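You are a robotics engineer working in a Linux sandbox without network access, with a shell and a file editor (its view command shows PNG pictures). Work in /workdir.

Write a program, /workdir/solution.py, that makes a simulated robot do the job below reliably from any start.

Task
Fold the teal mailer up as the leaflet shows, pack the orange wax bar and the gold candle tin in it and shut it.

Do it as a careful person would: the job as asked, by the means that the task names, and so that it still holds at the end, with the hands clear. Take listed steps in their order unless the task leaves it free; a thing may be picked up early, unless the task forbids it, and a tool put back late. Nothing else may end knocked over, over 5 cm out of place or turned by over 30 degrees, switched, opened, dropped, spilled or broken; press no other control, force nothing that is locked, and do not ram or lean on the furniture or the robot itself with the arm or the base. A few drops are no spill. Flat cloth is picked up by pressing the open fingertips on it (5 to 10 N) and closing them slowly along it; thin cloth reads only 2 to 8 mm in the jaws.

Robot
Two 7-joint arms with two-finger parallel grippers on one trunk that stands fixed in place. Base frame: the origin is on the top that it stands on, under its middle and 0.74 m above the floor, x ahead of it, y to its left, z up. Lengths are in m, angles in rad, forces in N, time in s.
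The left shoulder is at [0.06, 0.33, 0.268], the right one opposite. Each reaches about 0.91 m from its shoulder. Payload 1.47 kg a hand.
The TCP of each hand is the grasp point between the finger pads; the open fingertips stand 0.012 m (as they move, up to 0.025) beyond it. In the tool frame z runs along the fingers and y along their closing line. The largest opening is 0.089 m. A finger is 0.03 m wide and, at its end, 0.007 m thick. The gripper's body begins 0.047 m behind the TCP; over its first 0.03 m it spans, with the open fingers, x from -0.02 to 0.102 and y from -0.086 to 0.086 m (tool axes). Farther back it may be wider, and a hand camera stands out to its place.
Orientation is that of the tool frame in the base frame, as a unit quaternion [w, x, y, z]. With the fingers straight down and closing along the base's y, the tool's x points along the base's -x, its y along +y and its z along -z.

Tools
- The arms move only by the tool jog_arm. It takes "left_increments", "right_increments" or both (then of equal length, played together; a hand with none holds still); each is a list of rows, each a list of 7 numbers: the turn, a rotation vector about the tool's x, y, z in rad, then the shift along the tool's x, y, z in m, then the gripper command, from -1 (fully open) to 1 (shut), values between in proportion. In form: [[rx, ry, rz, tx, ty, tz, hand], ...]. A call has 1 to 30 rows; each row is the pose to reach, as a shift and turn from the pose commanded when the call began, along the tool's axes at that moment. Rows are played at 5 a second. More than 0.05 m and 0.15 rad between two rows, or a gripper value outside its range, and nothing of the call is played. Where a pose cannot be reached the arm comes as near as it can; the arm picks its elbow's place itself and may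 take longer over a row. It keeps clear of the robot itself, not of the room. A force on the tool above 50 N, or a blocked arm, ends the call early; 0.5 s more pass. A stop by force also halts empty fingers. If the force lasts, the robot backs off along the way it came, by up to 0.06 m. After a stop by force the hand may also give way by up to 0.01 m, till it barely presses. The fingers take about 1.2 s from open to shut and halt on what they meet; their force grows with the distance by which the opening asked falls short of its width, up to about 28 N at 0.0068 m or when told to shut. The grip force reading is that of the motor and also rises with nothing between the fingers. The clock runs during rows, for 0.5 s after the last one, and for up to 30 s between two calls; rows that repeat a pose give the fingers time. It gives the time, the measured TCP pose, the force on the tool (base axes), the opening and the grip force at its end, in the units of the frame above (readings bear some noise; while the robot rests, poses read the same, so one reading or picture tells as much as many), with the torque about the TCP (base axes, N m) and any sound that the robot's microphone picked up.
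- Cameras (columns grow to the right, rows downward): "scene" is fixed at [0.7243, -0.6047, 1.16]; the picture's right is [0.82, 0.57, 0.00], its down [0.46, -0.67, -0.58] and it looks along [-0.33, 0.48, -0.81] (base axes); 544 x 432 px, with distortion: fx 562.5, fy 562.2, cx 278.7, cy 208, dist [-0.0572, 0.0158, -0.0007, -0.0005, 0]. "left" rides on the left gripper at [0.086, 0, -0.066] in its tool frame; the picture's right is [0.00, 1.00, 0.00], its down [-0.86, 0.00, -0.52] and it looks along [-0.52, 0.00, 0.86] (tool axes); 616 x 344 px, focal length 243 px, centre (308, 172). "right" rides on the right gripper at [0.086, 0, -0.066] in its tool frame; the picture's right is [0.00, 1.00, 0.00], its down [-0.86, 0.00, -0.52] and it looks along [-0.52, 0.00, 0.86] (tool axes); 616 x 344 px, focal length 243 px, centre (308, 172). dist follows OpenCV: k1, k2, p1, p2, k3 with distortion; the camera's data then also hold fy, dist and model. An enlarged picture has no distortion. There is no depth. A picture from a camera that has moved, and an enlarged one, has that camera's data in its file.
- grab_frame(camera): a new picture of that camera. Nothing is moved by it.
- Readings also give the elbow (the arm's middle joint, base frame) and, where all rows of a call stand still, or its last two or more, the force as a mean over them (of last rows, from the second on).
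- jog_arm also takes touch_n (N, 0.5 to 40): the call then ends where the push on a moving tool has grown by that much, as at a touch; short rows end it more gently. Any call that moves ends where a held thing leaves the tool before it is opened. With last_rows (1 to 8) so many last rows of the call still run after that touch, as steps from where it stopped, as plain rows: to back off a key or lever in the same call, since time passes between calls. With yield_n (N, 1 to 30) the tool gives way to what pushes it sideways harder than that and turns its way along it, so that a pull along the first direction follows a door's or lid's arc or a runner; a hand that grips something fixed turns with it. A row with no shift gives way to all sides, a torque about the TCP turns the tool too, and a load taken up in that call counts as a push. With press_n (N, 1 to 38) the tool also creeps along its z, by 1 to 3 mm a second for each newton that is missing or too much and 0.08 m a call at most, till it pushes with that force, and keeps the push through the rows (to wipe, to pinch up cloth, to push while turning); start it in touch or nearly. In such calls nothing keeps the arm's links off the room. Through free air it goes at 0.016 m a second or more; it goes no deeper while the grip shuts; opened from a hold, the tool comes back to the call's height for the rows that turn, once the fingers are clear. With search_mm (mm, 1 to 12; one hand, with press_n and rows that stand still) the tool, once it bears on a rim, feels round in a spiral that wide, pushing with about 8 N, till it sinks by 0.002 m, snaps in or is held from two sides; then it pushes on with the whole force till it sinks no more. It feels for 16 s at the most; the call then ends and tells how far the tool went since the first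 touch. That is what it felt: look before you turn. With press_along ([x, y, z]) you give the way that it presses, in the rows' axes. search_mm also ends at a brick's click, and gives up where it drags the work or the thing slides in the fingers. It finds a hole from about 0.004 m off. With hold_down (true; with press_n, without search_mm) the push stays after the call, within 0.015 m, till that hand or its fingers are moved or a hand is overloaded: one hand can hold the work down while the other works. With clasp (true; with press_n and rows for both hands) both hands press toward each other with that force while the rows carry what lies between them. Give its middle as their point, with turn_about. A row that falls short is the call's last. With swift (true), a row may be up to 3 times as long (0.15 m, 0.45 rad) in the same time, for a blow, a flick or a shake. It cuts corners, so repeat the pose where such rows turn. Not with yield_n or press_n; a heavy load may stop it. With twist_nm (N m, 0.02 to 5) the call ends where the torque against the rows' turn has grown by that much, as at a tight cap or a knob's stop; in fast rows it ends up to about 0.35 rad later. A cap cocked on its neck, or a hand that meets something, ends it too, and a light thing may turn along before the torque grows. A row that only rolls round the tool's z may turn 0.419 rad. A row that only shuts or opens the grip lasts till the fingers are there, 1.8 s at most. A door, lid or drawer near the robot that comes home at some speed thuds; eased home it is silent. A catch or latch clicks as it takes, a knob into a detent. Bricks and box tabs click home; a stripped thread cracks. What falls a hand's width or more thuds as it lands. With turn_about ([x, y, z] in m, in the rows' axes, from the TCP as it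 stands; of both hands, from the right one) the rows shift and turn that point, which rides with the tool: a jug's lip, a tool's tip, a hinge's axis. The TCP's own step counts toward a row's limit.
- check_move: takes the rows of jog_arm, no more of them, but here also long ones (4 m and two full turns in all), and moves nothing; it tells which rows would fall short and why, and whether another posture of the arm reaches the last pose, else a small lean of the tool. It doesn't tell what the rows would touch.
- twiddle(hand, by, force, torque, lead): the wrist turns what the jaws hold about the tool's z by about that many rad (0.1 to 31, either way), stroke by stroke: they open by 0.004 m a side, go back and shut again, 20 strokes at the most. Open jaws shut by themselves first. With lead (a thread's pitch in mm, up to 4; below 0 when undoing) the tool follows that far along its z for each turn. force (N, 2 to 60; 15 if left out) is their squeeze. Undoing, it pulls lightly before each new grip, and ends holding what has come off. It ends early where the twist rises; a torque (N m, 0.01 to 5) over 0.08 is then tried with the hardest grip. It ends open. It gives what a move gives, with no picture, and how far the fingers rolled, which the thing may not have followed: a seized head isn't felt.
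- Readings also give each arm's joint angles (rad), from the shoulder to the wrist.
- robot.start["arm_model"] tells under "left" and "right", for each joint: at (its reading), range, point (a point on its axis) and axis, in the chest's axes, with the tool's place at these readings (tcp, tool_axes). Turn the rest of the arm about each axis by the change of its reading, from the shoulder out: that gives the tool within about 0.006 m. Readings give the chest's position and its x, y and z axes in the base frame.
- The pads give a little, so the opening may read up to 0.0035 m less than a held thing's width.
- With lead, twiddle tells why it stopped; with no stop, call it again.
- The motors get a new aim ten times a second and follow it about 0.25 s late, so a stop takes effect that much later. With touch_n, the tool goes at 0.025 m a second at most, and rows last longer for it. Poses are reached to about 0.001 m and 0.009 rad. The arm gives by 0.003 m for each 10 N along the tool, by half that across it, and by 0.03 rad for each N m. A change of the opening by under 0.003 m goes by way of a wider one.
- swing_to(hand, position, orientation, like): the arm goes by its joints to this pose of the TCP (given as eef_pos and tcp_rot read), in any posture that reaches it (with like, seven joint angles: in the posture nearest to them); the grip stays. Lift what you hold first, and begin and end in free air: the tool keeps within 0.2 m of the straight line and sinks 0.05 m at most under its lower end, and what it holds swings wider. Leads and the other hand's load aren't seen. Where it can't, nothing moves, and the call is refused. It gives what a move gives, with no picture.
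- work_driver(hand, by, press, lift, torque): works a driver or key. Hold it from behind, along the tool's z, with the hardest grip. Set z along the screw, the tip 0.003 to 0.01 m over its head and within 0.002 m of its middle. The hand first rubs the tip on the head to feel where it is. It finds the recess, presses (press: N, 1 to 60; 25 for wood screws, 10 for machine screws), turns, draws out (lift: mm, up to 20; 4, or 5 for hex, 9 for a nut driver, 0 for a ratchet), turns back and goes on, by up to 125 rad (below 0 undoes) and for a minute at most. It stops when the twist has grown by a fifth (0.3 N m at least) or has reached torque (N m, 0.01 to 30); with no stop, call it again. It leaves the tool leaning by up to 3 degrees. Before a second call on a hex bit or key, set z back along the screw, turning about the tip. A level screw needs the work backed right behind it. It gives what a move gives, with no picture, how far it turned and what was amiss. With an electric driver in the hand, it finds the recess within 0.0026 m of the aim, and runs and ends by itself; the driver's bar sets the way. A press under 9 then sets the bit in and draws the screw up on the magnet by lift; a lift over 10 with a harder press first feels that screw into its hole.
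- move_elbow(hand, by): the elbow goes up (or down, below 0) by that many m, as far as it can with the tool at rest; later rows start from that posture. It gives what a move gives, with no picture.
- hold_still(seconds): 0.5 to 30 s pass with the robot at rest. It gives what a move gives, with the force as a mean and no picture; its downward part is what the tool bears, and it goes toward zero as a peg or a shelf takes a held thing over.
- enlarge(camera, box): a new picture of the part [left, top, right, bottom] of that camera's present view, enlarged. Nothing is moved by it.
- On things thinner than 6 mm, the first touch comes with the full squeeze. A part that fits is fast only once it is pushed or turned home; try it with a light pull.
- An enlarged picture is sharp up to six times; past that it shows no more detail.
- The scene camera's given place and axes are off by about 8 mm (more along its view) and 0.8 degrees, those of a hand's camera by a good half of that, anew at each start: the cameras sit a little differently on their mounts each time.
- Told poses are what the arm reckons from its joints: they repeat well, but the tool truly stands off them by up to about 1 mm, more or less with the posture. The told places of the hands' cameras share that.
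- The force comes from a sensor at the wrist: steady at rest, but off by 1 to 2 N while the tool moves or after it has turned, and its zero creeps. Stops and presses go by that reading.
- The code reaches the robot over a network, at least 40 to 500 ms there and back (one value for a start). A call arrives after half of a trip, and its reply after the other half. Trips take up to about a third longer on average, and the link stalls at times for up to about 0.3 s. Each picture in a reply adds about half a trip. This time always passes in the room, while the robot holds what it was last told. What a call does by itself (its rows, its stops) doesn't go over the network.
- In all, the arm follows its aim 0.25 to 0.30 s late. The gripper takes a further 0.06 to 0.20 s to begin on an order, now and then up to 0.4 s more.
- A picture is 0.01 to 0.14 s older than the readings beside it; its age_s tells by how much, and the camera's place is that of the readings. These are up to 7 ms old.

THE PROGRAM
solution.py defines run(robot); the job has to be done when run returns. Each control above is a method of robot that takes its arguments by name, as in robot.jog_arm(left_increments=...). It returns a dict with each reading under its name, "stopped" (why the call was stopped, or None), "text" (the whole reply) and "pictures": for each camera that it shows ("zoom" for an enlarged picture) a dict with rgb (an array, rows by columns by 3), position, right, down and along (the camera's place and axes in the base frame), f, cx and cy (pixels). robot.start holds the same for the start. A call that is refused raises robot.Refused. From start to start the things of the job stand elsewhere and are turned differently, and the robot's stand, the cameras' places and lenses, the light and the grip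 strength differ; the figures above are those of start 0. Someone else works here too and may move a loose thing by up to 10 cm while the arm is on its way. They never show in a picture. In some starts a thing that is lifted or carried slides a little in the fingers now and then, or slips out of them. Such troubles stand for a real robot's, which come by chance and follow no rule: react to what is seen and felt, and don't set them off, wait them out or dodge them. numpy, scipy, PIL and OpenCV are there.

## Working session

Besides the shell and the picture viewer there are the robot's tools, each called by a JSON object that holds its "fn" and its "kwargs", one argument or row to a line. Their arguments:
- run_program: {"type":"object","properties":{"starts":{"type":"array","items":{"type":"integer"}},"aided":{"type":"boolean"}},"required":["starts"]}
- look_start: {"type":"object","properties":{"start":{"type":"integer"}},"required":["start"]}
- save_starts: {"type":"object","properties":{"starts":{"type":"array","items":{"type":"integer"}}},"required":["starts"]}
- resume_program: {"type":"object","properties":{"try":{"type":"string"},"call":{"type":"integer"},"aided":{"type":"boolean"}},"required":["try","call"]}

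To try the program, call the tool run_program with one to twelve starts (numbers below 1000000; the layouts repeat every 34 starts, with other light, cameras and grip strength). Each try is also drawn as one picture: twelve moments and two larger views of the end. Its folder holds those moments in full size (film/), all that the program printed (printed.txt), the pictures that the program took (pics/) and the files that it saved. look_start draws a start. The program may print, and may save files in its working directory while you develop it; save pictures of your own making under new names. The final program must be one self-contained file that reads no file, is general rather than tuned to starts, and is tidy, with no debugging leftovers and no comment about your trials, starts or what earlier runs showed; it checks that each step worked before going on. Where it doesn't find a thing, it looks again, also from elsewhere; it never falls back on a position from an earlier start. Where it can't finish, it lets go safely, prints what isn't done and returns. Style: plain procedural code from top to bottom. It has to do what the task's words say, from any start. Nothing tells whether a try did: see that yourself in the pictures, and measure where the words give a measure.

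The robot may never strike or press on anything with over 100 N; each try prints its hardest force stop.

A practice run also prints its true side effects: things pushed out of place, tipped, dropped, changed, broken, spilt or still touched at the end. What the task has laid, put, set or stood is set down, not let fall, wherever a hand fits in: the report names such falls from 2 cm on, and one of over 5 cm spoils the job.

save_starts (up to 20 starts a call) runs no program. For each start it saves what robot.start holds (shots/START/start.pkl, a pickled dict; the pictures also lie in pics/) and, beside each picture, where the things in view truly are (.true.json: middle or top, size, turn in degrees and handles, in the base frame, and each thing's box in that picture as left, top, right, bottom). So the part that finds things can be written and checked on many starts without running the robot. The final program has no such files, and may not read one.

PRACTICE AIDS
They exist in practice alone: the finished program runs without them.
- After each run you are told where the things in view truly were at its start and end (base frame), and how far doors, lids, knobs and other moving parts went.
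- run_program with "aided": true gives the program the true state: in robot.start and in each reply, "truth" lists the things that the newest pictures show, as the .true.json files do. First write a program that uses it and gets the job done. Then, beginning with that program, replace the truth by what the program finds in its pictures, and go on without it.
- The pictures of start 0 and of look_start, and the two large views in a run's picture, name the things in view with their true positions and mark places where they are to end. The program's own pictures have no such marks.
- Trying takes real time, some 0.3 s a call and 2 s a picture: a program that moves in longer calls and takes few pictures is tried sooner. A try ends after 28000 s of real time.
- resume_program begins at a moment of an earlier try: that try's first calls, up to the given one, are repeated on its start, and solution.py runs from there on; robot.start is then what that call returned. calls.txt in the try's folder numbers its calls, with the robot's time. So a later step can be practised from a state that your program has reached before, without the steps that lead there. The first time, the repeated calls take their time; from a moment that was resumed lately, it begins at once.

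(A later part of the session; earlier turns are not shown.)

```bash
cd /workdir && cat prog/c_tray.py
```

```text
# ---------------------------------------------------------------- handling the mailer

def resting(side):
    """A pose beside the mailer that is clear of it and has it in view."""
    ahead = max(0, side * (state["box"][2] - 90))
    return tip(turn(UP, -side * ahead) @ [side * 175, -70, 160], outward(side, 8, -8, 20 + ahead), 80)


def rest(routes):
    """Lead hands along their routes to their resting poses."""
    move({hand: [*route, resting(SIDE[hand])] for hand, route in routes.items()})
    for hand in routes:
        untwist(hand)


def survey_pose(side, second=False):
    if second:
        return np.array([275.0, side * 150 - 70, 240]), pointing_down(side * 90), 89
    return np.array([355.0, side * 170 - 55, 280]), pointing_down(0), 89


def locate():
    """Find the mailer from where the hands are, or else from higher up."""
    views = look()
    if views is None:
        free = {hand: state[hand] for hand in SIDE if hand != state["holder"]}
        move({hand: [with_gap(shifted(pose, SIDE[hand] * 30, -20, 80), 80)] for hand, pose in free.items()})
        views = look()
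        move({hand: [pose] for hand, pose in free.items()})
    if views is None:
        raise RuntimeError("the mailer is not seen in the shape that it should have")
    return views


def approach(hand, route):
    """Follow a route to just short of the mailer, and follow the mailer if it has moved meanwhile."""
    go(hand, *route())
    for _ in range(3):
        locate()
        if length(route()[-1][0] - state[hand][0]) < 8:
            return
        go(hand, *route()[-2:])


def hold_front(side, u=50, axes=lambda side: outward(side, 15)):
    """Pinch the upright front wall from above with the hand of this side."""
    hand = HAND[side]
    for _ in range(3):
        approach(hand, lambda: [tip((side * (u + 15), -70, 125), axes(side), 40),
                                tip((side * u, -59, 90), axes(side), 40)])
        go(hand, *[tip((side * u, v, z), axes(side), 40) for v, z in ((-59, 80), (-59, 28), (-56.5, 28))])
        go(hand, tip((side * u, -56.5, 28), axes(side)))
        if 1.5 < gap_of(hand) < 6:
            state["holder"], state["fold"]["front"] = hand, 90
            return
        go(hand, tip((side * u, -59, 28), axes(side), 40), tip((side * u, -59, 90), axes(side), 40))
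    raise RuntimeError("the front wall could not be gripped")


def let_go():
    """Open the holding hand, draw it straight back and rest it."""
    hand = state["holder"]
    position, axes, _ = state[hand]
    set_gap(hand, 30)
    state["holder"] = None
    rest({hand: [(position - 70 * axes[:, 2], axes, 30)]})


def slide_to(inset, y, heading):
    """Slide the held mailer to `inset` behind the table's edge; the other hand keeps pace."""
    goal = np.array([state["edge"] - inset, y, heading], float)
    steps = int(max(length((goal - state["box"])[:2]) / 14, abs(goal[2] - state["box"][2]) / 3.5)) + 1
    position, axes, gap = state[state["holder"]]
    position, axes, routes = to_box(position), box_axes().T @ axes, {hand: [] for hand in SIDE}
    for box in np.linspace(state["box"], goal, steps + 1)[1:]:
        state["box"] = box
        for hand, route in routes.items():
            holding = to_base(position), box_axes() @ axes, gap
            route.append(holding if hand == state["holder"] else resting(SIDE[hand]))
    move(routes)
    untwist(HAND[-SIDE[state["holder"]]])


def hold_at(side, inset, y, heading, **grip):
    """End with the mailer at the given place and its front wall held by the hand of this side."""
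    for _ in range(4):
        if state["holder"] not in (None, HAND[side]):
            let_go()
        if state["holder"] is None:
            hold_front(side, **grip)
        slide_to(inset, y, heading)
        goal = state["box"]
        locate()
        if gap_of(HAND[side]) > 1.5 and length(state["box"] - goal) < 10:
            return
        let_go()
    raise RuntimeError("the mailer does not stay in the grip")


def press_down(hand, force):
    """Press the resting fingertips down, and a little toward the shoulder so that they do not skid."""
    way = 0.4 * unit((state["shoulder"][hand] - state[hand][0]) * [1, 1, 0]) - UP
    for _ in range(3):
        lack = force - force_on(hand)[2]
        if lack < 4:
            return
        position, axes, gap = state[hand]
        go(hand, (position + way * lack / 2.2, axes, gap), speed=30)


def overfold(hand, end, pushing):
    """Push the front (-1) or back (+1) wall on to well past upright, as card springs back."""
    asked = 135
    for _ in range(5):
        position, axes, _ = measured(hand)
        _, v, z = to_box(position + axes @ [-15, 0, tip_reach(0)])
        lack = 145.5 - atan2(z - 1.5, end * v - 56.5)
        if lack < 1 or length(force_on(hand)) > 22:
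            break
        asked += min(8, lack)
        go(hand, pushing(asked), speed=30)
    dwell(6)


# ---------------------------------------------------------------- folding the tray

def survey():
    """Find the flat blank and the table's edge, and calibrate the hand cameras on the blank."""
    for side in (-1, 1):
        swing(HAND[side], survey_pose(side))
    views = []
    for lift in (0, 60):
        for second in (False, True):
            move({HAND[side]: [shifted(survey_pose(side, second), dz=lift)] for side in HAND})
            views += [take_view(hand) for hand in SIDE]
        state["box"] = np.array([220.0, -60, 90])
        share, box, _, mounts = fit_outline(views[-4:], search_mailer(views[-2:], 200, 180), True)
        if share > 0.6:
            state.update(box=box, mounts=mounts)
            state["edge"] = find_table_edge(views[-2:])
            if state["edge"] is not None:
                return
    raise RuntimeError("the flat mailer and a table edge before it were not both found")


def drag_to_edge():
    """Stroke the blank with the fingertips until its front wall overhangs the table; it follows in part."""
    axes, follows = pointing_down(20), 0.43
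    for _ in range(14):
        middle = state["box"][:2]
        lack = [state["edge"] - 80 + 0.7 * abs(state["box"][2] - 90), WORK_Y] - middle
        if abs(lack[0]) < 8 and abs(lack[1]) < 12:
            return
        stroke = lack / follows * [abs(lack[1]) < 40, 1]
        stroke *= min(1, 1 / length(stroke / [105, 170]))
        start = np.r_[np.maximum(middle - 0.3 * stroke, [150, -1000]), 0] + UP * tip_reach(0)
        swing("left", (start + 90 * UP, axes, 0))
        go("left", (start + 10 * UP, axes, 0))
        go("left", (start, axes, 0), (start + np.r_[stroke, 0], axes, 0), (start + np.r_[stroke, 7], axes, 0),
           speed=40)
        go("left", shifted(state["left"], dz=90))
        state["box"] = state["box"] + np.r_[stroke * follows, 0]
        locate()
    raise RuntimeError("the blank could not be drawn to the table's edge")


def raise_front_wall():
    """Pin the floor with the left hand and sweep the overhanging front wall up with the right."""
    def slanting():
        return pointing_down(np.clip(state["box"][2] - 90, -20, 10), 45)

    def pushing(angle):
        radius, back = (62.5, -14) if angle <= 45 else (48.5, 0)
        point = (-24, -56.5 - radius * cos(angle) - 1.5 * sin(angle), 1.5 + radius * sin(angle) - 1.5 * cos(angle))
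        return tip(point, slanting(), 0, (-15, np.clip(30 * (slanting().T @ box_axes())[1, 1], -7, 7), back))

    def pinning(z):
        return tip((10, 30, z), stance(min(0, 45 - state["box"][2]), 18, 10), 0, (15, 0, 0))

    swing("right", (np.array([state["edge"] + 40, WORK_Y - 170, 230]), pointing_down(-45), 89))
    for _ in range(4):
        drag_to_edge()
        before = state["box"]
        move({"left": [pinning(45)], "right": [tip((-24, -160, 60), slanting())]})
        locate()
        if length(state["box"] - before) < 8:
            go("left", pinning(12), pinning(-3), speed=50)
            press_down("left", 20)
            go("right", tip((-24, -142, -22), slanting(), 0, (-15, 0, 0)), pushing(-8))
            go("right", *[pushing(angle) for angle in range(0, 136, 5)], speed=100)
            overfold("right", -1, pushing)
            go("right", *[pushing(angle) for angle in range(140, 60, -10)], speed=100)
            state["fold"]["front"] = 85
        rest({hand: [shifted(state[hand], dz=80)] for hand in SIDE})
        if "front" in state["fold"] and crease_angle(locate(), "front", (85, 45, 0)) == 85:
            return
        state["fold"].clear()
    raise RuntimeError("the front wall does not stand")


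def raise_back_wall():
    """Tip the blank up by its front wall, catch the lid from below, press the floor flat and push on."""
    def pushing(angle):
        radius = np.interp(angle, [45, 80, 95], [205, 140, 52])
        point = (np.interp(angle, [45, 90], [15, 70]), 56.5 + radius * cos(angle) + 1.5 * sin(angle),
                 1.5 + radius * sin(angle) - 1.5 * cos(angle))
        axes = stance(90, np.interp(angle, [45, 90, 140], [0, -15, -5]), np.interp(angle, [115, 145], [45, 20]))
        return tip(point, axes, 0, (-15, 0, 0))

    def corridor(x, y, heading):
        return np.array([x, y, 240.0]), pointing_down(heading), 0

    def holding(z=28, gap=0):
        return tip((35, -56.5, z), stance(0), gap)

    def pinning(z):
        return tip((135, -20, z), stance(0, 35), 0, (15, 0, 0))

    inset = min(18, state["edge"] - 320)
    for _ in range(3):
        if state["box"][2] > 96:
            hold_at(-1, 40, WORK_Y, 90)
        hold_at(1, inset, WORK_Y, 90, u=35, axes=outward)
        go("right", corridor(290, -280, -20), corridor(195, -190, 70), corridor(170, -135, 180),
           tip((15, 300, 150), stance(90, 0, 45)))
        go("left", *[pitched(holding(), -inset, 0, angle) for angle in range(3, 40, 3)])
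        go("right", pitched(pitched(pushing(45), -58, 0, -32), -inset, 0, 32))
        go("left", pitched(holding(), -inset, 0, 32))
        state["box"] = np.array([state["edge"] - 63, state["box"][1], 90])
        move({"left": [pitched(holding(), -58, 0, 32)], "right": [pushing(45)]}, speed=50)
        set_gap("left", 36)
        state["holder"] = None
        go("left", pitched(holding(100, 36), -58, 0, 32), pinning(90), pinning(35))
        state["box"][0] += 4
        go("left", pinning(4), speed=40)
        press_down("left", 22)
        state["fold"]["lid"] = 10
        if crease_angle([take_view("left")], "back", (35, 12, 0)) == 35:
            go("right", *[pushing(angle) for angle in (50, 55, 60, 65, 70, 75, 80, 83, 86, 89, 92, 95)], speed=100)
            go("right", *[pushing(angle) for angle in range(100, 136, 5)], speed=100)
            overfold("right", 1, pushing)
            go("right", *[pushing(angle) for angle in range(140, 99, -10)], speed=100)
            go("right", tip((60, 100, 75), stance(90, 0, 30)), tip((30, 135, 150), stance(90)))
        move({"left": [shifted(state["left"], 0, 0, 60), resting(1)], "right": [tip((20, 135, 275), stance(90))]})
        swing("right", shifted(resting(-1), 100, 0, 170))
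        rest({hand: [] for hand in SIDE})
        state["fold"]["lid"] = 2
        state["fold"]["back"] = crease_angle([take_view(hand) for hand in SIDE], "back", (85, 60, 30, 15, 0))
        locate()
        if state["fold"]["back"] > 70:
            return
    raise RuntimeError("the back wall does not stand")


def straighten_back_wall():
    """Draw the lid forward by its top edge until its weight no longer tilts the back wall."""
    def route(*points):
        return [tip(point, stance(0, 8)) for point in points]

    for reach in (38, 30, 22):
        if state["fold"]["back"] >= 84:
            return
        go("left", *route((120, -10, 250), (45, 40, 250), (45, 140, 245), (45, 140, 205)))
        go("left", *route((45, reach, 205)), speed=100)
        dwell(2)
        rest({"left": route((45, 75, 205), (45, 80, 250), (120, -10, 250))})
        state["fold"].update(back=85, lid=4)
        locate()


def fold_ears(side):
    def pushing(end, angle, radius, z, axes):
        point = (side * (95 + radius * cos(angle) + 1.5 * sin(angle)),
                 end * (57.5 + end - radius * sin(angle) + 1.5 * cos(angle)), z)
        return tip_against(point, (side * sin(angle), end * cos(angle), 0), axes)

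    def front(angle):
        axes = outward(side, 12, np.interp(angle, [90, 140], [-12, -4]), np.interp(angle, [60, 140], [0, 50]))
        return pushing(-1, angle, 38, 28, axes)

    def back(angle):
        forward, lean = np.interp(angle, [20, 110], [0, 85]), np.interp(angle, [20, 110], [38, 25])
        axes = pointing_down(state["box"][2] - 90 + side * (90 - forward), lean)
        return pushing(1, angle, np.interp(angle, [0, 90], [42, 36]), np.interp(angle, [20, 70], [27, 22]), axes)

    hand = HAND[side]
    for _ in range(2):
        go(hand, shifted(front(-45), dz=45), front(-45))
        go(hand, *[front(angle) for angle in range(-33, 148, 10)], speed=100)
        dwell(4)
        go(hand, *[front(angle) for angle in range(140, 69, -10)], shifted(front(65), dz=50))
        go(hand, tip((side * 185, 40, 80), back(0)[1]))
        front_is_in = crease_angle([take_view(hand)], ("front ear", side), (80, 20, 0)) == 80
        go(hand, shifted(back(-40), side * 45, 0, 5), back(-40))
        go(hand, *[back(angle) for angle in range(-33, 148, 10)], speed=100)
        dwell(4)
        rest({hand: [back(angle) for angle in range(140, 69, -10)] + [shifted(back(65), side * 20, -20, 50)]})
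        state["fold"].update({("front ear", side): 70, ("back ear", side): 83})
        if front_is_in and crease_angle(locate(), ("back ear", side), (83, 20, 0)) == 83:
            return
    raise RuntimeError("an ear still stands out")


def fold_all_ears():
    hold_at(1, 35, WORK_Y, 120, u=68, axes=lambda side: stance(180, 25))
    fold_ears(-1)
    slide_to(40, WORK_Y, 95)
    hold_at(-1, 35, WORK_Y + 25, 70)
    fold_ears(1)


def roll_side_wall(side):
    """Lift the outer wall, roll the inner wall over the ears and push till its tabs click home."""
    def lifting(angle):
        point = (side * (98 + 105 * cos(angle) + 8 * sin(angle)), -53, 1.5 + 105 * sin(angle) - 1.5 * cos(angle))
        return tip(point, stance(-90, 0, -45), 0, (-15, 0, -16))

    def tipping(angle):
        point = (side * (95 + 44 * cos(angle) + 11 * sin(angle)), -54.5, 64.5 + 44 * sin(angle) - 8 * cos(angle))
        ahead = np.interp(angle, [90, 120], [0, 16])
        return tip(point, stance(-90, 0, -45), 0, (ahead - 15, 0, ahead - 16))

    def rolling(angle):
        twist, radius = np.interp(angle, [150, 190], [0, 1]), np.interp(angle, [150, 230], [44, 50])
        axes = outward(side, np.interp(angle, [200, 250], [0, -8]), 40 * twist - 45, 90 - 90 * twist)
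        normal = np.array([side * sin(angle), 0, -cos(angle)])
        margin = 5 + np.abs(axes.T @ box_axes() @ normal) @ [15, 6.5, 0]
        return tip([side * (95 + radius * cos(angle)), 30 * twist - 45, 64.5 + radius * sin(angle)]
                   + margin * normal, axes)

    def pushing(u):
        return tip((side * u, -15, np.interp(u, [72, 114], [21, 26.5])), outward(side, -8, -5), 0, (15, 0, 0))

    def over(u, v, z):
        return tip((side * u, v, z), outward(side, 0, -5))

    hand = HAND[side]
    clicks = state["clicks"]
    go(hand, tip((side * 201, -110, 60), stance(-90, 0, -45)),
       tip((side * 201, -85, -18), stance(-90, 0, -45), 0, (-15, 0, 0)), lifting(-5))
    go(hand, *[lifting(angle) for angle in range(5, 86, 10)], *[tipping(angle) for angle in range(100, 141, 10)],
       *[rolling(angle) for angle in range(150, 241, 10)], speed=100)
    for force in (18,):
        go(hand, pushing(72), pushing(102), speed=30)
        for u in (104, 108, 112, 116):
            go(hand, pushing(u), shifted(pushing(u), dz=-17), speed=20)
            if state["clicks"] >= clicks + 2:
                break
            go(hand, shifted(pushing(94), dz=-15), pushing(94), speed=60)
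        go(hand, over(60, -15, 24), speed=60)
        go(hand, over(60, -10, 80), over(85, 0, 80))
        go(hand, over(85, 0, 60), speed=30)
        if state["clicks"] >= clicks + 2:
            rest({hand: [over(85, -20, 120)]})
            state["fold"].update({(name, side): 90 for name in ("front ear", "back ear", "outer", "top", "inner")})
            return
        go(hand, over(85, 0, 80), over(25, -15, 80), over(25, -15, 24))
    raise RuntimeError("the tabs of a side wall did not click home")


def roll_both_side_walls():
    hold_at(-1, 33, WORK_Y, 90)
    straighten_back_wall()
    roll_side_wall(1)
    hold_at(1, 33, WORK_Y, 90)
    roll_side_wall(-1)
```

```bash
cd /workdir && cat prog/b_vision.py
```

```text
# ---------------------------------------------------------------- the mailer's shape

def blank_panels():
    """name: (parent, a point of its crease, the way it extends, its outline), all lying flat."""
    def both_halves(half):
        return half + [(-u, v) for u, v in reversed(half)]

    panels = {
        "floor": (None, None, None, both_halves([(98.3, -56.5), (98.3, 56.5)])),
        "front": ("floor", (0, -56.5), (0, -1), both_halves([(95, -56.5), (95, -119), (10, -119), (5, -109)])),
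        "back": ("floor", (0, 56.5), (0, 1), both_halves([(95, 56.5), (95, 119.1)])),
        "lid": ("back", (0, 119.1), (0, 1), both_halves([(87.2, 119.1), (87.2, 229.5)])),
        "flap": ("lid", (0, 229.5), (0, 1), both_halves([(81, 229.5), (80, 268), (75, 279), (64, 284)]))}
    ear = [(95, 59.5), (141, 59.5), (146.5, 64), (146.5, 101), (121, 115), (95, 116.5)]
    wing = [(87.2, 121.5), (100, 125), (112, 133), (124, 145), (139.5, 168), (139.5, 201), (87.2, 221)]
    for side in (1, -1):
        for name, parent, outline in (
                ("front ear", "front", [(u, -v) for u, v in ear]),
                ("back ear", "back", ear),
                ("wing", "lid", wing),
                ("outer", "floor", [(98.3, -57.5), (161.3, -57.5), (161.3, 57.5), (98.3, 57.5)]),
                ("top", ("outer", side), [(161.3, -53.5), (168.1, -53.5), (168.1, 53.5), (161.3, 53.5)]),
                ("inner", ("top", side), [(168.1, -53.5), (229, -50), (229, 50), (168.1, 53.5)])):
            panels[name, side] = (parent, (side * outline[0][0], 0), (side, 0),
                                  [(side * u, v) for u, v in outline])
    return panels


PANELS = blank_panels()


def folded_panels(fold):
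    """Each panel's corners and normal in the mailer's frame, for these crease angles."""
    placed, shape = {}, []
    for name, (parent, crease, way, outline) in PANELS.items():
        matrix, shift = placed.get(parent, (np.eye(3), 1.5 * UP))
        if fold.get(name):
            step, pivot = turn([way[1], -way[0], 0], fold[name]), np.r_[crease, 0]
            matrix, shift = matrix @ step, shift + matrix @ (pivot - step @ pivot)
        placed[name] = matrix, shift
        shape.append((np.array(outline) @ matrix[:, :2].T + shift, matrix[:, 2]))
    return shape


# ---------------------------------------------------------------- cameras

def take_view(hand):
    """A picture from a hand's camera, sorted into teal, warm-coloured and black parts."""
    view = dict(command("grab_frame", camera=hand)["pictures"][hand], hand=hand)
    rgb = cv2.GaussianBlur(view["rgb"].astype(np.float32), (0, 0), 0.6)
    palest = rgb[rgb.min(2) >= np.percentile(rgb.min(2), 85)]
    white = state["white"].setdefault(hand, np.median(palest, 0))
    red, green, blue = np.moveaxis(rgb * white.mean() / white, 2, 0)
    view["teal"] = (green - red) / (green + red + 20) - 0.1
    view["warm"] = (red - blue) / (red + blue + 20) > 0.25
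    view["hue"] = (green - blue) / np.maximum(red - blue, 1)
    view["black"] = (red < 0.4 * palest.mean()) & (red < 1.7 * blue + 10) & (view["teal"] < 0)
    votes = np.where(view["teal"] > 0, 1, np.where(view["black"], 0, -1)).astype(np.float32)
    view["votes"] = cv2.resize(votes, None, fx=0.25, fy=0.25, interpolation=cv2.INTER_AREA)
    return view


def camera_of(view, mounts=None):
    """The camera's place and axes, corrected for how it sits on its mount."""
    mount = (mounts or state["mounts"])[view["hand"]]
    axes = np.column_stack([view["right"], view["down"], view["along"]])
    return np.array(view["position"]) * 1000 + axes @ mount[:3], axes @ rotation(np.radians(mount[3:]))


def to_pixels(view, camera, points):
    seen = (points - camera[0]) @ camera[1]
    return view["f"] * seen[:, :2] / np.maximum(seen[:, 2:], 5) + [view["cx"], view["cy"]]


def to_plane(view, pixels, height):
    """Where the rays through these pixels meet a level plane."""
    place, axes = camera_of(view)
    rays = np.c_[(pixels - [view["cx"], view["cy"]]) / view["f"], np.ones(len(pixels))] @ axes.T
    return place + rays * (height - place[2]) / np.minimum(rays[:, 2:], -1e-3)


def sample(image, pixels, outside=np.nan):
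    return ndimage.map_coordinates(image.astype(np.float32), [pixels[..., 1], pixels[..., 0]],
                                   order=1, cval=outside)


def climb(score, start, steps, rounds):
    """Maximise a score by trying steps along each number, halving them round by round."""
    best = np.array(start, float)
    top = score(best)
    for size in 0.5 ** np.arange(rounds):
        for _ in range(12):
            trials = [best + sign * size * step for step in np.diag(steps) for sign in (1, -1)]
            scores = [score(trial) for trial in trials]
            if max(scores) <= top:
                break
            best, top = trials[int(np.argmax(scores))], max(scores)
    return best, top


# ---------------------------------------------------------------- seeing the mailer

def seen_faces(view, box, shape, mounts=None):
    """The camera and the card faces turned toward it, in the frame of a mailer lying at `box`."""
    place, axes = camera_of(view, mounts)
    back = turn(UP, -box[2])
    place = back @ (place - [box[0], box[1], 0])
    return (place, back @ axes), [corners + 1.5 * normal * np.sign((place - corners[0]) @ normal)
                                  for corners, normal in shape]


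def silhouette(view, box, shape, shrink):
    camera, faces = seen_faces(view, box, shape)
    mask = np.zeros(np.array(view["teal"].shape) // shrink, np.uint8)
    for face in faces:
        pixels = (to_pixels(view, camera, face) + 0.5) / shrink - 0.5
        cv2.fillPoly(mask, [np.round(pixels * 16).astype(np.int32)], 1, shift=4)
    return mask


def overlap(views, box, shape):
    return sum(view["votes"][silhouette(view, box, shape, 4) > 0].sum() for view in views)


def outline_pixels(view, box, shape, mounts, slide=0.0):
    """Pixels of points 5 mm apart along all panel edges."""
    camera, faces = seen_faces(view, box, shape, mounts)
    starts = np.vstack(faces)
    edges = np.vstack([np.roll(face, -1, 0) for face in faces]) - starts
    counts = (np.linalg.norm(edges, axis=1) / 5 + 0.13).astype(int)
    along = np.concatenate([(np.arange(count) + 0.5 + slide) / count for count in counts])
    return to_pixels(view, camera, starts.repeat(counts, 0) + edges.repeat(counts, 0) * along[:, None])


def match_outline(view, box, shape, mounts, span):
    """Which outline points can be seen, their normals, and how far out the teal's rim lies (nan: none)."""
    pixels = outline_pixels(view, box, shape, mounts)
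    normals = (outline_pixels(view, box, shape, mounts, 0.1) - pixels) @ [[0, 1], [-1, 0]]
    normals /= np.linalg.norm(normals, axis=1, keepdims=True) + 1e-9
    mask = silhouette(view, box, shape, 1)
    facing = sample(mask, pixels - 2.5 * normals) - sample(mask, pixels + 2.5 * normals)
    chosen = np.flatnonzero(np.abs(np.nan_to_num(facing)) > 0.9)
    normals = normals[chosen] * np.sign(facing[chosen, None])
    steps = np.arange(-span - 2.0, span + 3)
    probes = pixels[chosen, None] + normals[:, None] * steps[:, None]
    teal, black = sample(view["teal"], probes), sample(view["black"], probes, 1) > 0.5
    inner, outer = teal[:, 1:-3], teal[:, 2:-2]
    rim = (inner > 0) & (outer <= 0) & (teal[:, :-4] > 0) & (teal[:, 4:] <= 0) & ~black[:, 4:]
    offsets = np.where(rim, steps[1:-3] + inner / np.maximum(inner - outer, 1e-6), np.inf)
    offsets = np.take_along_axis(offsets, np.abs(offsets).argmin(1)[:, None], 1)[:, 0]
    clear = ~(black[:, span] | black[:, span + 4]) | (np.abs(offsets) < 2)
    return chosen[clear], normals[clear], np.where(np.isfinite(offsets), offsets, np.nan)[clear]


def fit_outline(views, box, calibrate):
    """Fit the mailer's place, its bent creases and perhaps the camera mounts to the teal's rim.

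    Gives the share of the visible outline that matches, then box, fold and mounts.
    """
    bent = list(state["fold"])
    spread = np.r_[15, 15, 6, [4] * len(bent), [3, 3, 3, 0.3, 0.3, 0.3] * 2 * calibrate]

    def unpack(numbers):
        change = numbers * spread
        fold = {name: state["fold"][name] + change[3 + k] for k, name in enumerate(bent)}
        mounts = dict(zip(SIDE, change[-12:].reshape(2, 6))) if calibrate else state["mounts"]
        return box + change[:3], fold, mounts

    def along_normals(numbers):
        place, fold, mounts = unpack(numbers)
        shape = folded_panels(fold)
        return np.concatenate([(outline_pixels(view, place, shape, mounts)[chosen] * normals).sum(1)
                               for view, (chosen, normals, _) in zip(views, matches)])

    numbers, nudges = np.zeros(len(spread)), np.eye(len(spread))
    for span in (16, 12, 8, 5, 3, 3):
        place, fold, mounts = unpack(numbers)
        matches = [match_outline(view, place, folded_panels(fold), mounts, span) for view in views]
        offsets = np.nan_to_num(np.concatenate([match[2] for match in matches]), nan=1e3)
        weights = 0.3 / (1 + (offsets / (0.45 * span)) ** 2) ** 2
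        here = along_normals(numbers)
        slope = np.array([along_normals(numbers + 0.01 * nudge) - here for nudge in nudges]) / 0.01
        numbers = numbers + np.linalg.solve((slope * weights) @ slope.T + nudges,
                                            (slope * weights) @ offsets - numbers)
    return ((np.abs(offsets) < 2).sum() / max(len(offsets), 80),) + unpack(numbers)


def search_mailer(views, reach, swivel):
    """The place near the expected one at which the mailer's shape covers the most teal."""
    shape = folded_panels(state["fold"])
    shifts, swivels = np.arange(-reach, reach + 1, 50), np.arange(-swivel, swivel + 1, 20)
    grid = [state["box"] + change for change in itertools.product(shifts, shifts, swivels)]
    grid.sort(key=lambda box: -overlap(views, box, shape))
    peaks = [climb(lambda box: overlap(views, box, shape), box, [20, 20, 8], 4) for box in grid[:4]]
    return max(peaks, key=lambda peak: peak[1])[0]


def look():
    """Find the mailer again with both hand cameras; gives the views, or None if it is not seen."""
    views = [take_view(hand) for hand in SIDE]
    fits = [fit_outline(views, state["box"], False)]
    if fits[0][0] < 0.7:
        fits.append(fit_outline(views, search_mailer(views, 100, 40), False))
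    share, box, fold, _ = max(fits, key=lambda fit: fit[0])
    if share < 0.45:
        return None
    state["box"], state["fold"] = box, fold
    return views


def crease_angle(views, name, candidates):
    """The candidate angle of a crease that suits the views best; the first one wins a near tie."""
    scores = [overlap(views, state["box"], folded_panels({**state["fold"], name: angle}))
              for angle in candidates]
    scores[0] += 6
    return candidates[int(np.argmax(scores))]


def find_table_edge(views):
    """The x at which the pale table top ends in front of the work place, or None."""
    xs, ys = np.arange(200.0, 600), np.arange(WORK_Y - 150.0, WORK_Y + 200, 5)
    grid = np.array([(x, y, 0) for y in ys for x in xs])
    found = []
    for view in views:
        pixels = to_pixels(view, camera_of(view), grid).reshape(len(ys), len(xs), 2)
        blue = np.where((view["teal"] > 0) | view["black"], np.nan, view["rgb"][..., 2])
        profile = sample(blue, pixels)
        drop = np.nan_to_num(profile[:, :-6] - profile[:, 6:])
        found += list(xs[drop.argmax(1) + 3][drop.max(1) > 0.2 * state["white"][view["hand"]][2]])
    found = np.array(found)
    agreeing = max((found[np.abs(found - x) < 5] for x in found), key=len, default=[])
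    return float(np.median(agreeing)) if len(agreeing) >= 20 else None


# ---------------------------------------------------------------- seeing the goods

GOODS = {
    "wax bar": {"rim": np.array([(45, 21), (-45, 21), (-45, -21), (45, -21)]),
                "height": 17, "width": 42, "hues": (0.25, 0.72), "slot": -32},
    "candle tin": {"rim": np.array([(27 * cos(a), 27 * sin(a)) for a in range(0, 360, 15)]),
                   "height": 20, "width": 54, "hues": (0.55, 1.1), "slot": 32}}


def see_good(view, name, foot=0):
    """(x, y, heading) of a good whose underside is at height `foot`, or None."""
    good, camera = GOODS[name], camera_of(view)
    rows, columns = np.nonzero(view["warm"] & ~view["black"])
    spots = to_plane(view, np.c_[columns, rows], 0)
    on_table = (spots[:, 0] < state["edge"] - 3) & (np.abs(spots[:, 1]) < 470)
    mask = np.zeros(view["warm"].shape, np.uint8)
    mask[rows[on_table], columns[on_table]] = 1
    labels, _ = ndimage.label(cv2.dilate(mask, np.ones((3, 3), np.uint8)))
    labels *= mask

    def likeness(place):
        rim = good["rim"] @ turn(UP, place[2])[:2, :2].T + place[:2]
        corners = np.vstack([np.c_[rim, np.full(len(rim), foot + z)] for z in (0, good["height"])])
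        model = cv2.convexHull(to_pixels(view, camera, corners).astype(np.float32))
        shared = cv2.intersectConvexConvex(model, hull)[0]
        return shared / (cv2.contourArea(model) + cv2.contourArea(hull) - shared)

    best = None, 0.68
    for label in np.flatnonzero(np.bincount(labels.ravel())[1:] > 40) + 1:
        patch = labels == label
        if good["hues"][0] < np.median(view["hue"][patch]) < good["hues"][1]:
            pixels = np.argwhere(patch)[:, ::-1].astype(np.float32)
            hull = cv2.convexHull(pixels)
            x, y, _ = to_plane(view, pixels, foot + good["height"] / 2).mean(0)
            start = max((np.array([x, y, heading]) for heading in range(0, 180, 20)), key=likeness)
            best = max(best, climb(likeness, start, [6, 6, 8], 5), key=lambda fit: fit[1])
    return best[0]
```

```bash
cd /workdir && cat prog/d_pack.py prog/e_lid.py prog/z_dev.py; cat tools/mk tools/s tools/ed.py; ls; ls src tools
```

```text
# ---------------------------------------------------------------- packing

def parked(side):
    return np.array([540.0, side * 270, 400]), pointing_down(0), 80


def beside_tray(lean=15, z=100):
    return tip((200, -5, z), stance(-90, 0, -lean), 85)


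def clearance(hand, joints, others):
    """The least room that an arm posture leaves to the mast, arm bases, mailer, goods and joint limits."""
    points, axes, tcp, tool = arm_links(hand, joints)
    forearm = points[4] + axes[4] * ((points[3] - points[4]) @ axes[4])
    elbow = [(points[2], 60)] + [(p + axes[3] * k, 60) for p in (points[3], forearm) for k in (-85, 85)]
    arm = [(forearm + (points[4] - forearm) * k, 55) for k in (0.25, 0.5, 0.75, 1)]
    gripper = [(tcp + tool @ ball[:3], ball[3]) for ball in (
        (0, 0, -90, 50), (0, 0, -160, 50), (0, 0, -250, 50), (93, 0, -78, 33),
        (0, 70, -50, 18), (0, -70, -50, 18), (-40, 0, -100, 25))]

    def to_block(point, low, high):
        return length(point - np.clip(point, low, high))

    limits = np.array(state["model"][hand]["range"])
    room = [min((joints - limits[:, 0]).min(), (limits[:, 1] - joints).min(), joints[5]) * 200 - 20]
    for point, radius in elbow + arm + gripper:
        room += [length(point[:2]) - 25 - radius, to_block(point, (20, 0, 0), (20, 0, 110)) - 55 - radius,
                 485 - point[1] - radius]
    for point, radius in arm + gripper:
        room += [to_block(to_box(point), (-140, 55, 0), (140, 70, 230)) - radius,
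                 to_block(to_box(point), (-100, -60, 0), (100, 60, 66)) - radius]
    for point, radius in gripper:
        room += [to_block(point, top * [1, 1, 0], top) - 85 - radius for top in state["shoulder"].values()]
        room += [length(point - np.r_[other[:2], 0]) - 28 - radius for other in others]
    return min(room)


def choose_grasp(name, place, others):
    """The hand and pose that take a good across its width with the most room on the way."""
    if name == "wax bar":
        headings = [(place[2] + flip + skew, abs(skew)) for flip in (0, 180) for skew in (0, -15, 15, -30, 30)]
    else:
        headings = [(heading, 0) for heading in range(-120, 121, 30)]
    choices = []
    for hand in SIDE:
        first = plain_posture(hand, beside_tray())
        for (heading, skew), lean in itertools.product(headings, (12, 20, 28)):
            if cos(heading) < -0.8:
                continue
            axes = pointing_down(heading, lean)
            position = np.r_[place[:2], 2 + 15 * sin(lean)] - axes[:, 2] * tip_reach(GOODS[name]["width"])
            joints, room = first, 30
            for pose in rows_between(beside_tray(), (position + 40 * UP, axes, 0), 1, 6) + [(position, axes, 0)]:
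                joints, miss = solve_joints(hand, joints, pose, 2)
                room = min(room, clearance(hand, joints, others), 60 - miss)
            choices.append((room - skew / 3 - abs(joints[6]) - lean / 8, hand, (position, axes, 85)))
    return max(choices, key=lambda choice: choice[0])[1:]


def find_goods(names):
    """Look over the table until the first of these goods is seen; gives all that were seen."""
    lookouts = [("left", 340, 200, 0), ("left", 400, 300, 0), ("left", 300, 100, -50), ("right", 400, -300, 0)]
    for hand, x, y, heading in lookouts:
        swing(hand, (np.array([max(x, state["edge"] - 60), y, 280.0]), pointing_down(heading), 89))
        view = take_view(hand)
        seen = {name: place for name in names if (place := see_good(view, name)) is not None}
        if names[0] in seen:
            return seen
    raise RuntimeError("the " + names[0] + " was not found")


def pick_up(names):
    """Try to lift the first of these goods; gives the hand that holds it, or None."""
    name, width = names[0], GOODS[names[0]]["width"]
    seen = find_goods(names)
    place = seen.pop(name)
    hand, (position, axes, gap) = choose_grasp(name, place, list(seen.values()))
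    go(HAND[-SIDE[hand]], parked(-SIDE[hand]))
    swing(hand, shifted(beside_tray(), 0, -60, 160))
    go(hand, beside_tray(), (position + 45 * UP, axes, gap))
    near = see_good(take_view(hand), name)
    if near is not None and length((near - place)[:2]) < 25:
        position = position + np.r_[(near - place)[:2], 0]
        go(hand, (position + 30 * UP, axes, gap), (position, axes, gap), speed=80)
        set_gap(hand, 0)
        if abs(gap_of(hand) - width) < 5:
            go(hand, (position + 28 * UP, axes, 0), speed=60)
            return hand
        set_gap(hand, gap)
        go(hand, (position + 45 * UP, axes, gap))
    go(hand, beside_tray(), shifted(beside_tray(), 0, -60, 160), parked(SIDE[hand]))
    return None


def put_in(hand, name):
    """Carry a held good low over the table, then over the side wall, and set it down; False if it got lost."""
    good = GOODS[name]
    lean = np.degrees(np.arccos(-state[hand][1][2, 2]))
    height = 2 + 15 * sin(lean)

    def held():
        return abs(gap_of(hand) - good["width"]) < 5

    go(hand, with_gap(beside_tray(lean, height + 28), 0), speed=150)
    if not held():
        return False
    place = see_good(take_view(hand), name, 28)
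    offset = 0 if place is None else np.clip(to_box(np.r_[place[:2], 0])[1] + 5, -20, 20)
    state["holder"] = hand
    locate()
    state["holder"] = None
    axes = stance(-90, -7 * np.sign(good["slot"]), -min(lean, 22))
    go(hand, *[tip((u, v, height + z), axes) for u, v, z in ((190, -5, 80), (good["slot"], -5, 80),
                                                             (good["slot"], 4 - offset, 76))], speed=150)
    if not held():
        return False
    go(hand, tip((good["slot"], 4 - offset, height + 22), axes), speed=80)
    play({hand: rows_between(state[hand], shifted(state[hand], dz=-19), 15)}, touch_n=3)
    placed = held()
    set_gap(hand, good["width"] + 9)
    go(hand, shifted(state[hand], 0, -8, 85), speed=120)
    return placed


def pack_goods():
    hold_at(1, 66, WORK_Y - 20, 90)
    let_go()
    move({hand: [parked(SIDE[hand])] for hand in SIDE})
    names = list(GOODS)
    for _ in range(10):
        hand = pick_up(names)
        if hand is not None:
            if put_in(hand, names[0]):
                names.pop(0)
            go(hand, shifted(state[hand], 0, -50, 110), parked(SIDE[hand]))
        if not names:
            return
    raise RuntimeError("the " + names[0] + " could not be brought into the mailer")


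# ---------------------------------------------------------------- shutting the lid

def on_lid(u, radius):
    """The point of the open lid that lies `radius` above its hinge."""
    back, lid = state["fold"]["back"], state["fold"]["back"] + state["fold"]["lid"]
    return np.array([u, 56.5 + 62.6 * cos(back) + radius * cos(lid), 1.5 + 62.6 * sin(back) + radius * sin(lid)])


def hold_flap(side):
    hand = HAND[side]
    for _ in range(3):
        approach(hand, lambda: [tip((side * 150, -30, 255), outward(side, 15), 50),
                                tip(on_lid(side * 55, 128) + 63 * UP, outward(side, 15), 50)])
        go(hand, tip(on_lid(side * 40, 128), outward(side, 15), 50))
        go(hand, tip(on_lid(side * 40, 128), outward(side, 15)))
        if 1.5 < gap_of(hand) < 6:
            state["holder"] = hand
            return
        go(hand, with_gap(state[hand], 50), with_gap(shifted(state[hand], dz=70), 50))
    raise RuntimeError("the tuck flap could not be gripped")


def fold_wing(side):
    def pushing(angle):
        point = on_lid(side * 87.2, 66) + [side * (42 * cos(angle) + 1.5 * sin(angle)),
                                           1.5 * cos(angle) - 42 * sin(angle), 0]
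        axes = outward(side, np.interp(angle, [0, 70], [3, 15]), np.interp(angle, [30, 120], [-8, -22]))
        return tip_against(point, (side * sin(angle), cos(angle), 0), axes)

    hand = HAND[side]
    hold_flap(-side)
    for _ in range(2):
        go(hand, tip((side * 172, 0, 150), pushing(0)[1]), shifted(pushing(-35), side * 36, 3), pushing(-35))
        go(hand, *[pushing(angle) for angle in range(-20, 141, 10)], speed=100)
        dwell(5)
        rest({hand: [pushing(angle) for angle in range(130, 69, -10)] + [tip((side * 150, -10, 150), pushing(70)[1])]})
        state["fold"]["wing", side] = 81
        if crease_angle(locate(), ("wing", side), (81, 40, 0)) == 81:
            return
    raise RuntimeError("a wing of the lid still stands out")


def fold_wings_and_flap():
    rest({hand: [] for hand in SIDE})
    hold_at(-1, 62, -35, 90)
    let_go()
    fold_wing(1)
    set_gap("right", 40)
    state["holder"] = None
    rest({"right": [shifted(state["right"], -15, 0, 60), tip((-170, -20, 240), outward(-1, 15), 40)]})
    fold_wing(-1)

    go("right", *[tip((u, -15, z), outward(-1, 15), 0, (-15, 0, 0)) for u, z in ((-135, 120), (-95, 80))])
    go("right", shifted(state["right"], dz=-17), speed=30)
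    _, v, z = on_lid(0, 110.4)
    gripping = state["left"]
    go("left", *[pitched(gripping, v, z, angle) for angle in range(10, 101, 10)])
    dwell(4)
    go("left", *[pitched(gripping, v, z, angle) for angle in range(90, 59, -10)])
    set_gap("left", 30)
    position, axes, _ = state["left"]
    go("left", (position - 60 * axes[:, 2], axes, 30), tip((30, -10, 270), stance(0, 8), 46))
    swing("left", state["left"], twist=0.3)
    state["holder"], state["fold"]["flap"] = "right", 57
    if crease_angle(locate(), "flap", (57, 20, 0)) != 57:
        raise RuntimeError("the tuck flap is not creased")


def shut_lid():
    """Cup lid and flap between the open fingers, lead the flap in behind the front wall, press home."""
    def cupping(slope, tuck):
        droop, radius = tuck - slope, np.interp(slope, [20, 60], [30, 41])
        point = (10, 61.5 - 110.4 * cos(slope) - radius * cos(droop) - 1.5 * sin(droop),
                 64 + 110.4 * sin(slope) - radius * sin(droop) + 1.5 * cos(droop))
        return tip(point, stance(0, 8, np.interp(slope, [30, 60, 88], [-21, -6, 12])), 46, (0, 23, 0))

    def pressing(slope, above=0):
        return tip((-62, 61.5 - 80 * cos(slope), 65.5 + 80 * sin(slope) + above), outward(-1, 20), 0, (15, 0, 0))

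    go("left", tip((10, 50, 250), cupping(88, 58)[1], 46), cupping(88, 58))
    go("left", *[cupping(slope, tuck) for slope, tuck in ((75, 75), (60, 100), (45, 108), (35, 108), (28, 108),
                                                          (20, 108))], speed=50)
    go("right", shifted(state["right"], dz=45), pressing(22, 12), pressing(22))
    set_gap("left", 60)
    go("left", shifted(state["left"], 10, -15, 50), resting(1))
    go("right", pressing(10), pressing(0), pressing(0, -3), speed=40)
    dwell(4)
    go("right", pressing(0, 40), resting(-1))
    state["holder"] = None
    state["fold"].update(dict.fromkeys(("back", "lid", "flap", ("wing", 1), ("wing", -1)), 90))
    if crease_angle(locate(), "lid", (90, 80, 60, 30)) != 90:
        raise RuntimeError("the lid stands open")


# ---------------------------------------------------------------- the job

STEPS = (("finding the mailer", survey),
         ("raising the front wall", raise_front_wall),
         ("raising the back wall", raise_back_wall),
         ("folding the four ears in", fold_all_ears),
         ("rolling and locking the side walls", roll_both_side_walls),
         ("packing the wax bar and the candle tin", pack_goods),
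         ("folding the lid's wings and tuck flap", fold_wings_and_flap),
         ("shutting the lid", shut_lid))


def begin(robot):
    model, chest = robot.start["arm_model"], np.array(robot.start["chest position"]) * 1000
    state.update(robot=robot, reading=robot.start, model=model, chest=chest, clicks=0, holder=None,
                 box=np.zeros(3), fold={}, white={}, mounts={hand: np.zeros(6) for hand in SIDE},
                 shoulder={hand: chest + np.array(model[hand]["point"][0]) * 1000 for hand in SIDE})
    state.update({hand: measured(hand) for hand in SIDE})


def stand_clear():
    """Open both hands and draw them back along their fingers."""
    for hand in SIDE:
        position, axes, gap = state[hand]
        try:
            set_gap(hand, min(89, max(gap, gap_of(hand) + 15)))
            go(hand, (position - 80 * axes[:, 2], axes, state[hand][2]), speed=80)
        except (RuntimeError, state["robot"].Refused) as trouble:
            print("The", hand, "hand could not draw back:", trouble)


def run(robot):
    begin(robot)
    for number, (_, step) in enumerate(STEPS):
        try:
            step()
        except (RuntimeError, robot.Refused) as trouble:
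            stand_clear()
            print("Stopped:", trouble)
            print("Not done:", "; ".join(title for title, _ in STEPS[number:]))
            return
    print("The mailer is folded, packed and shut.")


# ================= development hooks
import json as _json, pickle as _pickle, traceback as _tb, sys as _sys
_D={'n':0,'truth':{}}
def _say(*a):
    with open('say.txt','a') as f: print(*a,file=f)
def _f(v,d=0): return '('+' '.join(f'{x:.{d}f}' for x in v)+')'
_SH={'front wall':'F','back wall':'B','left front ear':'fe-','right front ear':'fe+','left back ear':'be-','right back ear':'be+','left outer wall':'o-','left wall top':'t-','left inner wall':'i-','right outer wall':'o+','right wall top':'t+','right inner wall':'i+','lid':'lid','left lid wing':'w-','right lid wing':'w+','tuck flap':'tk'}
def _angles(all=False):
    T=_D['truth']; L=_D.setdefault('last',{}); s=[]
    for k,v in _SH.items():
        if k in T and abs(T[k]['now']-(0 if all else L.get(k,0)))>1.5: s.append(f"{v}={T[k]['now']:.0f}"); L[k]=T[k]['now']
    for k,v in (('teal mailer','M'),('orange wax bar','bar'),('gold candle tin','tin')):
        if k in T:
            m=T[k]; x=np.r_[np.array(m['centre'])*1000,m['yaw'],m['tilt']]
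            if all or np.abs(x-L.get(k,1e9)).max()>1.5: s.append(v+_f(x)); L[k]=x
    return ' '.join(s)
_command,_play,_look,_fit,_see,_crease,_choose=command,play,look,fit_outline,see_good,crease_angle,choose_grasp
def _who():
    f=_sys._getframe(2)
    while f.f_code.co_name in ('go','move','rest','swing','untwist','set_gap','play','look','locate','command','dwell','<genexpr>','<dictcomp>'): f=f.f_back
    return f.f_code.co_name[:12]
def command(name,**k):
    r=_command(name,**k); _D['n']+=1
    for t in r.get('truth') or []: t['n']=_D['n']; _D['truth'][t['name'].replace('teal mailer ','')]=t
    with open('log.jsonl','a') as f: f.write(_json.dumps({'n':_D['n'],'name':name,'args':k,'r':{a:b for a,b in r.items() if a!='pictures'}})+'\n')
    if name!='grab_frame':
        _D['extra']=[l.split(': ',1)[-1][:110] for l in r['text'].split('\n') if 'out of reach' in l or not l.startswith(('left','right','chest','time_s','hardest','stop'))]
        if r['stopped']: _D['extra'].append('STOP '+r['stopped'][:70])
        if name!='jog_arm': _say(_D['n'],f"{r['time_s']:.0f}s",_who(),name,k.get('hand',''),'|',_angles(),'!!'+str(_D['extra']) if _D['extra'] else '')
    return r
def play(paths,**o):
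    s=_play(paths,**o); r=state['reading']; m=''
    for h in SIDE:
        if h in paths:
            e=box_axes().T@(measured(h)[0]-paths[h][-1][0]); q=np.array(r[h+'_joint angles']); lim=np.array(state['model'][h]['range'])
            m+=' '+h[0].upper()+(' e'+_f(e) if length(e)>2.5 else '')+(f' g{gap_of(h):.1f}' if abs(gap_of(h)-state[h][2])>1 else '')
            if min((q-lim[:,0]).min(),(lim[:,1]-q).min())<0.15 or abs(q[2])>1.3 or q[5]<0.15: m+=' q'+_f(q,1)
        if length(force_on(h))>6.5: m+=f' F{h[0]}'+_f(force_on(h))
    _say(_D['n'],f"{r['time_s']:.0f}s",_who()+m,'|',_angles(),'!!'+str(_D['extra']) if _D['extra'] else '')
    return s
def _k(n): return n if isinstance(n,str) else ''.join(w[0] for w in n[0].split())+'+-'[n[1]<0]
def fit_outline(views,box,cal):
    with open('fits.pkl','ab') as f: _pickle.dump((_D['n'],[(v['hand'],v['position']) for v in views],{k:state.get(k) for k in ('fold','mounts','white','edge')},box,cal,_D['truth']),f)
    o=_fit(views,box,cal); m=_D['truth'].get('teal mailer')
    _say(_D['n'],'  fit %.2f'%o[0],_f(o[1],1),'d'+_f(o[1]-box),'err'+_f(o[1]-[m['centre'][0]*1000,m['centre'][1]*1000,m['yaw']],1) if m and m['n']>=_D['n']-2 else '',' '.join(f'{_k(k)}={v:.0f}' for k,v in o[2].items() if k in ('back','lid') or abs(v-state['fold'][k])>3))
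    return o
def see_good(view,name,*a):
    o=_see(view,name,*a); m=[t for k,t in _D['truth'].items() if k in ('orange '+name,'gold '+name)]
    _say(_D['n'],'  see',name,a or '',None if o is None else _f(o),('true'+_f(np.r_[np.array(m[0]['centre'])*1000,m[0]['yaw']%180])) if m else ''); return o
def crease_angle(views,name,c):
    o=_crease(views,name,c); s=np.array([overlap(views,state["box"],folded_panels({**state["fold"],name:a})) for a in c]); _say('   check',_k(name),o,_f(s-s[0])); return o
def choose_grasp(*a):
    o=_choose(*a); R=o[1][1]; _say('   grasp',o[0],'heading %.0f lean %.0f'%(atan2(R[1,0],R[0,0]),np.degrees(np.arccos(-R[2,2])))); return o
def run(robot):
    first=0
    if _RESUME:
        first,n,st=_pickle.loads(_RESUME); state.update(st,robot=robot); _D['n']=n
        for t in robot.start.get('truth') or []: t['n']=n; _D['truth'][t['name'].replace('teal mailer ','')]=t
    else: begin(robot)
    for k in range(first,_LAST):
        _pickle.dump((k,_D['n'],{a:b for a,b in state.items() if a!='robot'} | {'reading':{a:b for a,b in state['reading'].items() if a not in ('pictures','truth')}}),open(f'stage{k}.pkl','wb'))
        _say('==',k,STEPS[k][1].__name__,'call',_D['n'],'edge',state.get('edge'),_angles(True))
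        try: STEPS[k][1]()
        except Exception as e:
            _say('FAILED',repr(e) if isinstance(e,(RuntimeError,robot.Refused)) else _tb.format_exc())
            for c in ('left','right','scene'): command('grab_frame',camera=c)
            return
    _pickle.dump((_LAST,_D['n'],{a:b for a,b in state.items() if a!='robot'} | {'reading':{a:b for a,b in state['reading'].items() if a not in ('pictures','truth')}}),open(f'stage{_LAST}.pkl','wb'))
    _say('== END call',_D['n'],_angles(True))
#!/bin/bash
# mk final | mk [last] [run stage]
cd /workdir
cat prog/[a-y]_*.py > solution.py
if [ "$1" != final ]; then
python - "$@" >> solution.py <<'P'
import sys,glob,pickle
a=sys.argv[1:]; R=None
if len(a)>1:
    R=open(glob.glob(f'runs/{a[1]}*/stage{a[2]}.pkl')[0],'rb').read(); print('resume at call',pickle.loads(R)[1],file=sys.stderr)
print('_LAST=',a[0] if a else 'len(STEPS)'); print('_RESUME=',R)
P
cat prog/z_dev.py >> solution.py
fi
python -m py_compile solution.py
#!/bin/bash
# s [run] [pattern] [width]
cd /workdir/runs; r=${1:-l}; [ $r = l ] && r=$(ls | tail -1 | cut -c1-3); date +%T
for d in ${r}*; do echo "#### $d"; grep -E "${2:-.}" $d/say.txt | cut -c1-${3:-260}; done
import glob
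def rep(a,b,n=1):
    hits=[f for f in sorted(glob.glob('/workdir/prog/*.py')) if a in open(f).read()]
    c=sum(open(f).read().count(a) for f in hits)
    assert c==n or (n==0 and c),(c,a)
    for f in hits: s=open(f).read(); open(f,'w').write(s.replace(a,b))
def fn(name,text):
    import re
    for f in sorted(glob.glob('/workdir/prog/[a-y]*.py')):
        s=open(f).read(); m=re.search(r'^def '+name+r'\(.*?(?=^\n\n|\Z)',s,re.S|re.M)
        if m: open(f,'w').write(s[:m.start()]+(text.strip('\n')+'\n' if text else '')+s[m.end()+(0 if text else 2):]); return
    assert 0,name
__pycache__
pics
prog
runs
shots
solution.py
src
start0
tools
view
src:
e1.py
e10.py
e11.py
e12.py
e13.py
e14.py
e15.py
e16.py
e17.py
e18.py
e19.py
e2.py
e20.py
e21.py
e3.py
e4.py
e5.py
e6.py
e7.py
e8.py
e9.py
lib0.py
lib1.py
steps.py
x1.py

tools:
b
dry.py
dry2.py
dryall.py
ed.py
fitik.py
gr.py
hand.py
layouts.json
ld.py
m.py
mk
mkx
off.py
parts.py
post.py
rect.py
s
summ.py
tr.py
```

```bash
cd /workdir && tools/s 045 . 230 | tail -50; ls runs | tr '\n' ' '
```

```text
03:34:31
#### 045_start1
== 4 roll_both_side_walls call 161 edge 401.0 F=89 B=86 fe-=70 fe+=69 be-=84 be+=80 M(365 -113 2 70 0) bar(212 272 9 -130 0) tin(283 122 10 -53 0)
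162 301s slide_to L R g2.9 | M(368 -135 2 90 1) 
164   fit 0.91 (367.8 -134.6 90.0) d(-0 0 -0) err(-0.2 0.4 -0.0) back=85 lid=-2
165 306s roll_side_wa L | B=84 
166 312s roll_side_wa L | B=82 fe+=90 be+=90 o+=90 t+=67 i+=21 
167 314s roll_side_wa L | t+=77 i+=72 
168 317s roll_side_wa L e(-6 0 2) Fl(-10 -1 -0) Fr(10 1 -0) | t+=70 i+=110 M(368 -130 3 90 1) 
169 319s roll_side_wa L e(-8 -1 6) Fl(-11 -0 5) Fr(11 1 -2) |  
170 320s roll_side_wa L | M(369 -132 4 90 1) 
171 323s roll_side_wa L e(-10 -0 8) Fl(-13 0 7) Fr(14 0 -2) | t+=71 M(368 -128 2 89 0) 
172 324s roll_side_wa L | M(369 -132 4 90 1) 
173 327s roll_side_wa L e(-12 -1 9) Fl(-14 -0 7) Fr(17 -0 -2) | i+=109 M(369 -126 2 89 0) 
174 329s roll_side_wa L | M(369 -132 4 90 1) 
175 332s roll_side_wa L e(-13 -1 10) Fl(-18 1 9) Fr(19 1 -2) | M(368 -124 2 89 0) 
176 333s roll_side_wa L | M(369 -132 3 90 1) 
177 334s roll_side_wa L |  
178 336s roll_side_wa L |  
179 337s roll_side_wa L e(-1 -1 7) Fl(3 3 12) | t+=69 
180 339s roll_side_wa L | fe+=87 be+=81 o+=51 t+=41 i+=65 
FAILED RuntimeError('the tabs of a side wall did not click home')
002_start1 004_start18 005_start17 006_start5 007_start5 008_start5 009_start5 010_start5 011_start5 012_start5 013_start5 014_start5 015_start5 016_start5 017_start5 018_start5 019_start5 020_start5 021_start5 022_start5 023_start5 024_start5 025_start5 026_start5 027_start5 028_start5 029_start5 030_start5 031_start5 032_start5 033_start5 034_start5 035_start5 036_start5 037_start5 038_start5 039_start5 040_start5 041_start13 042_start13 043_start13 043_start3 043_start37 044_start1 044_start13 044_start14 045_start1 
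```

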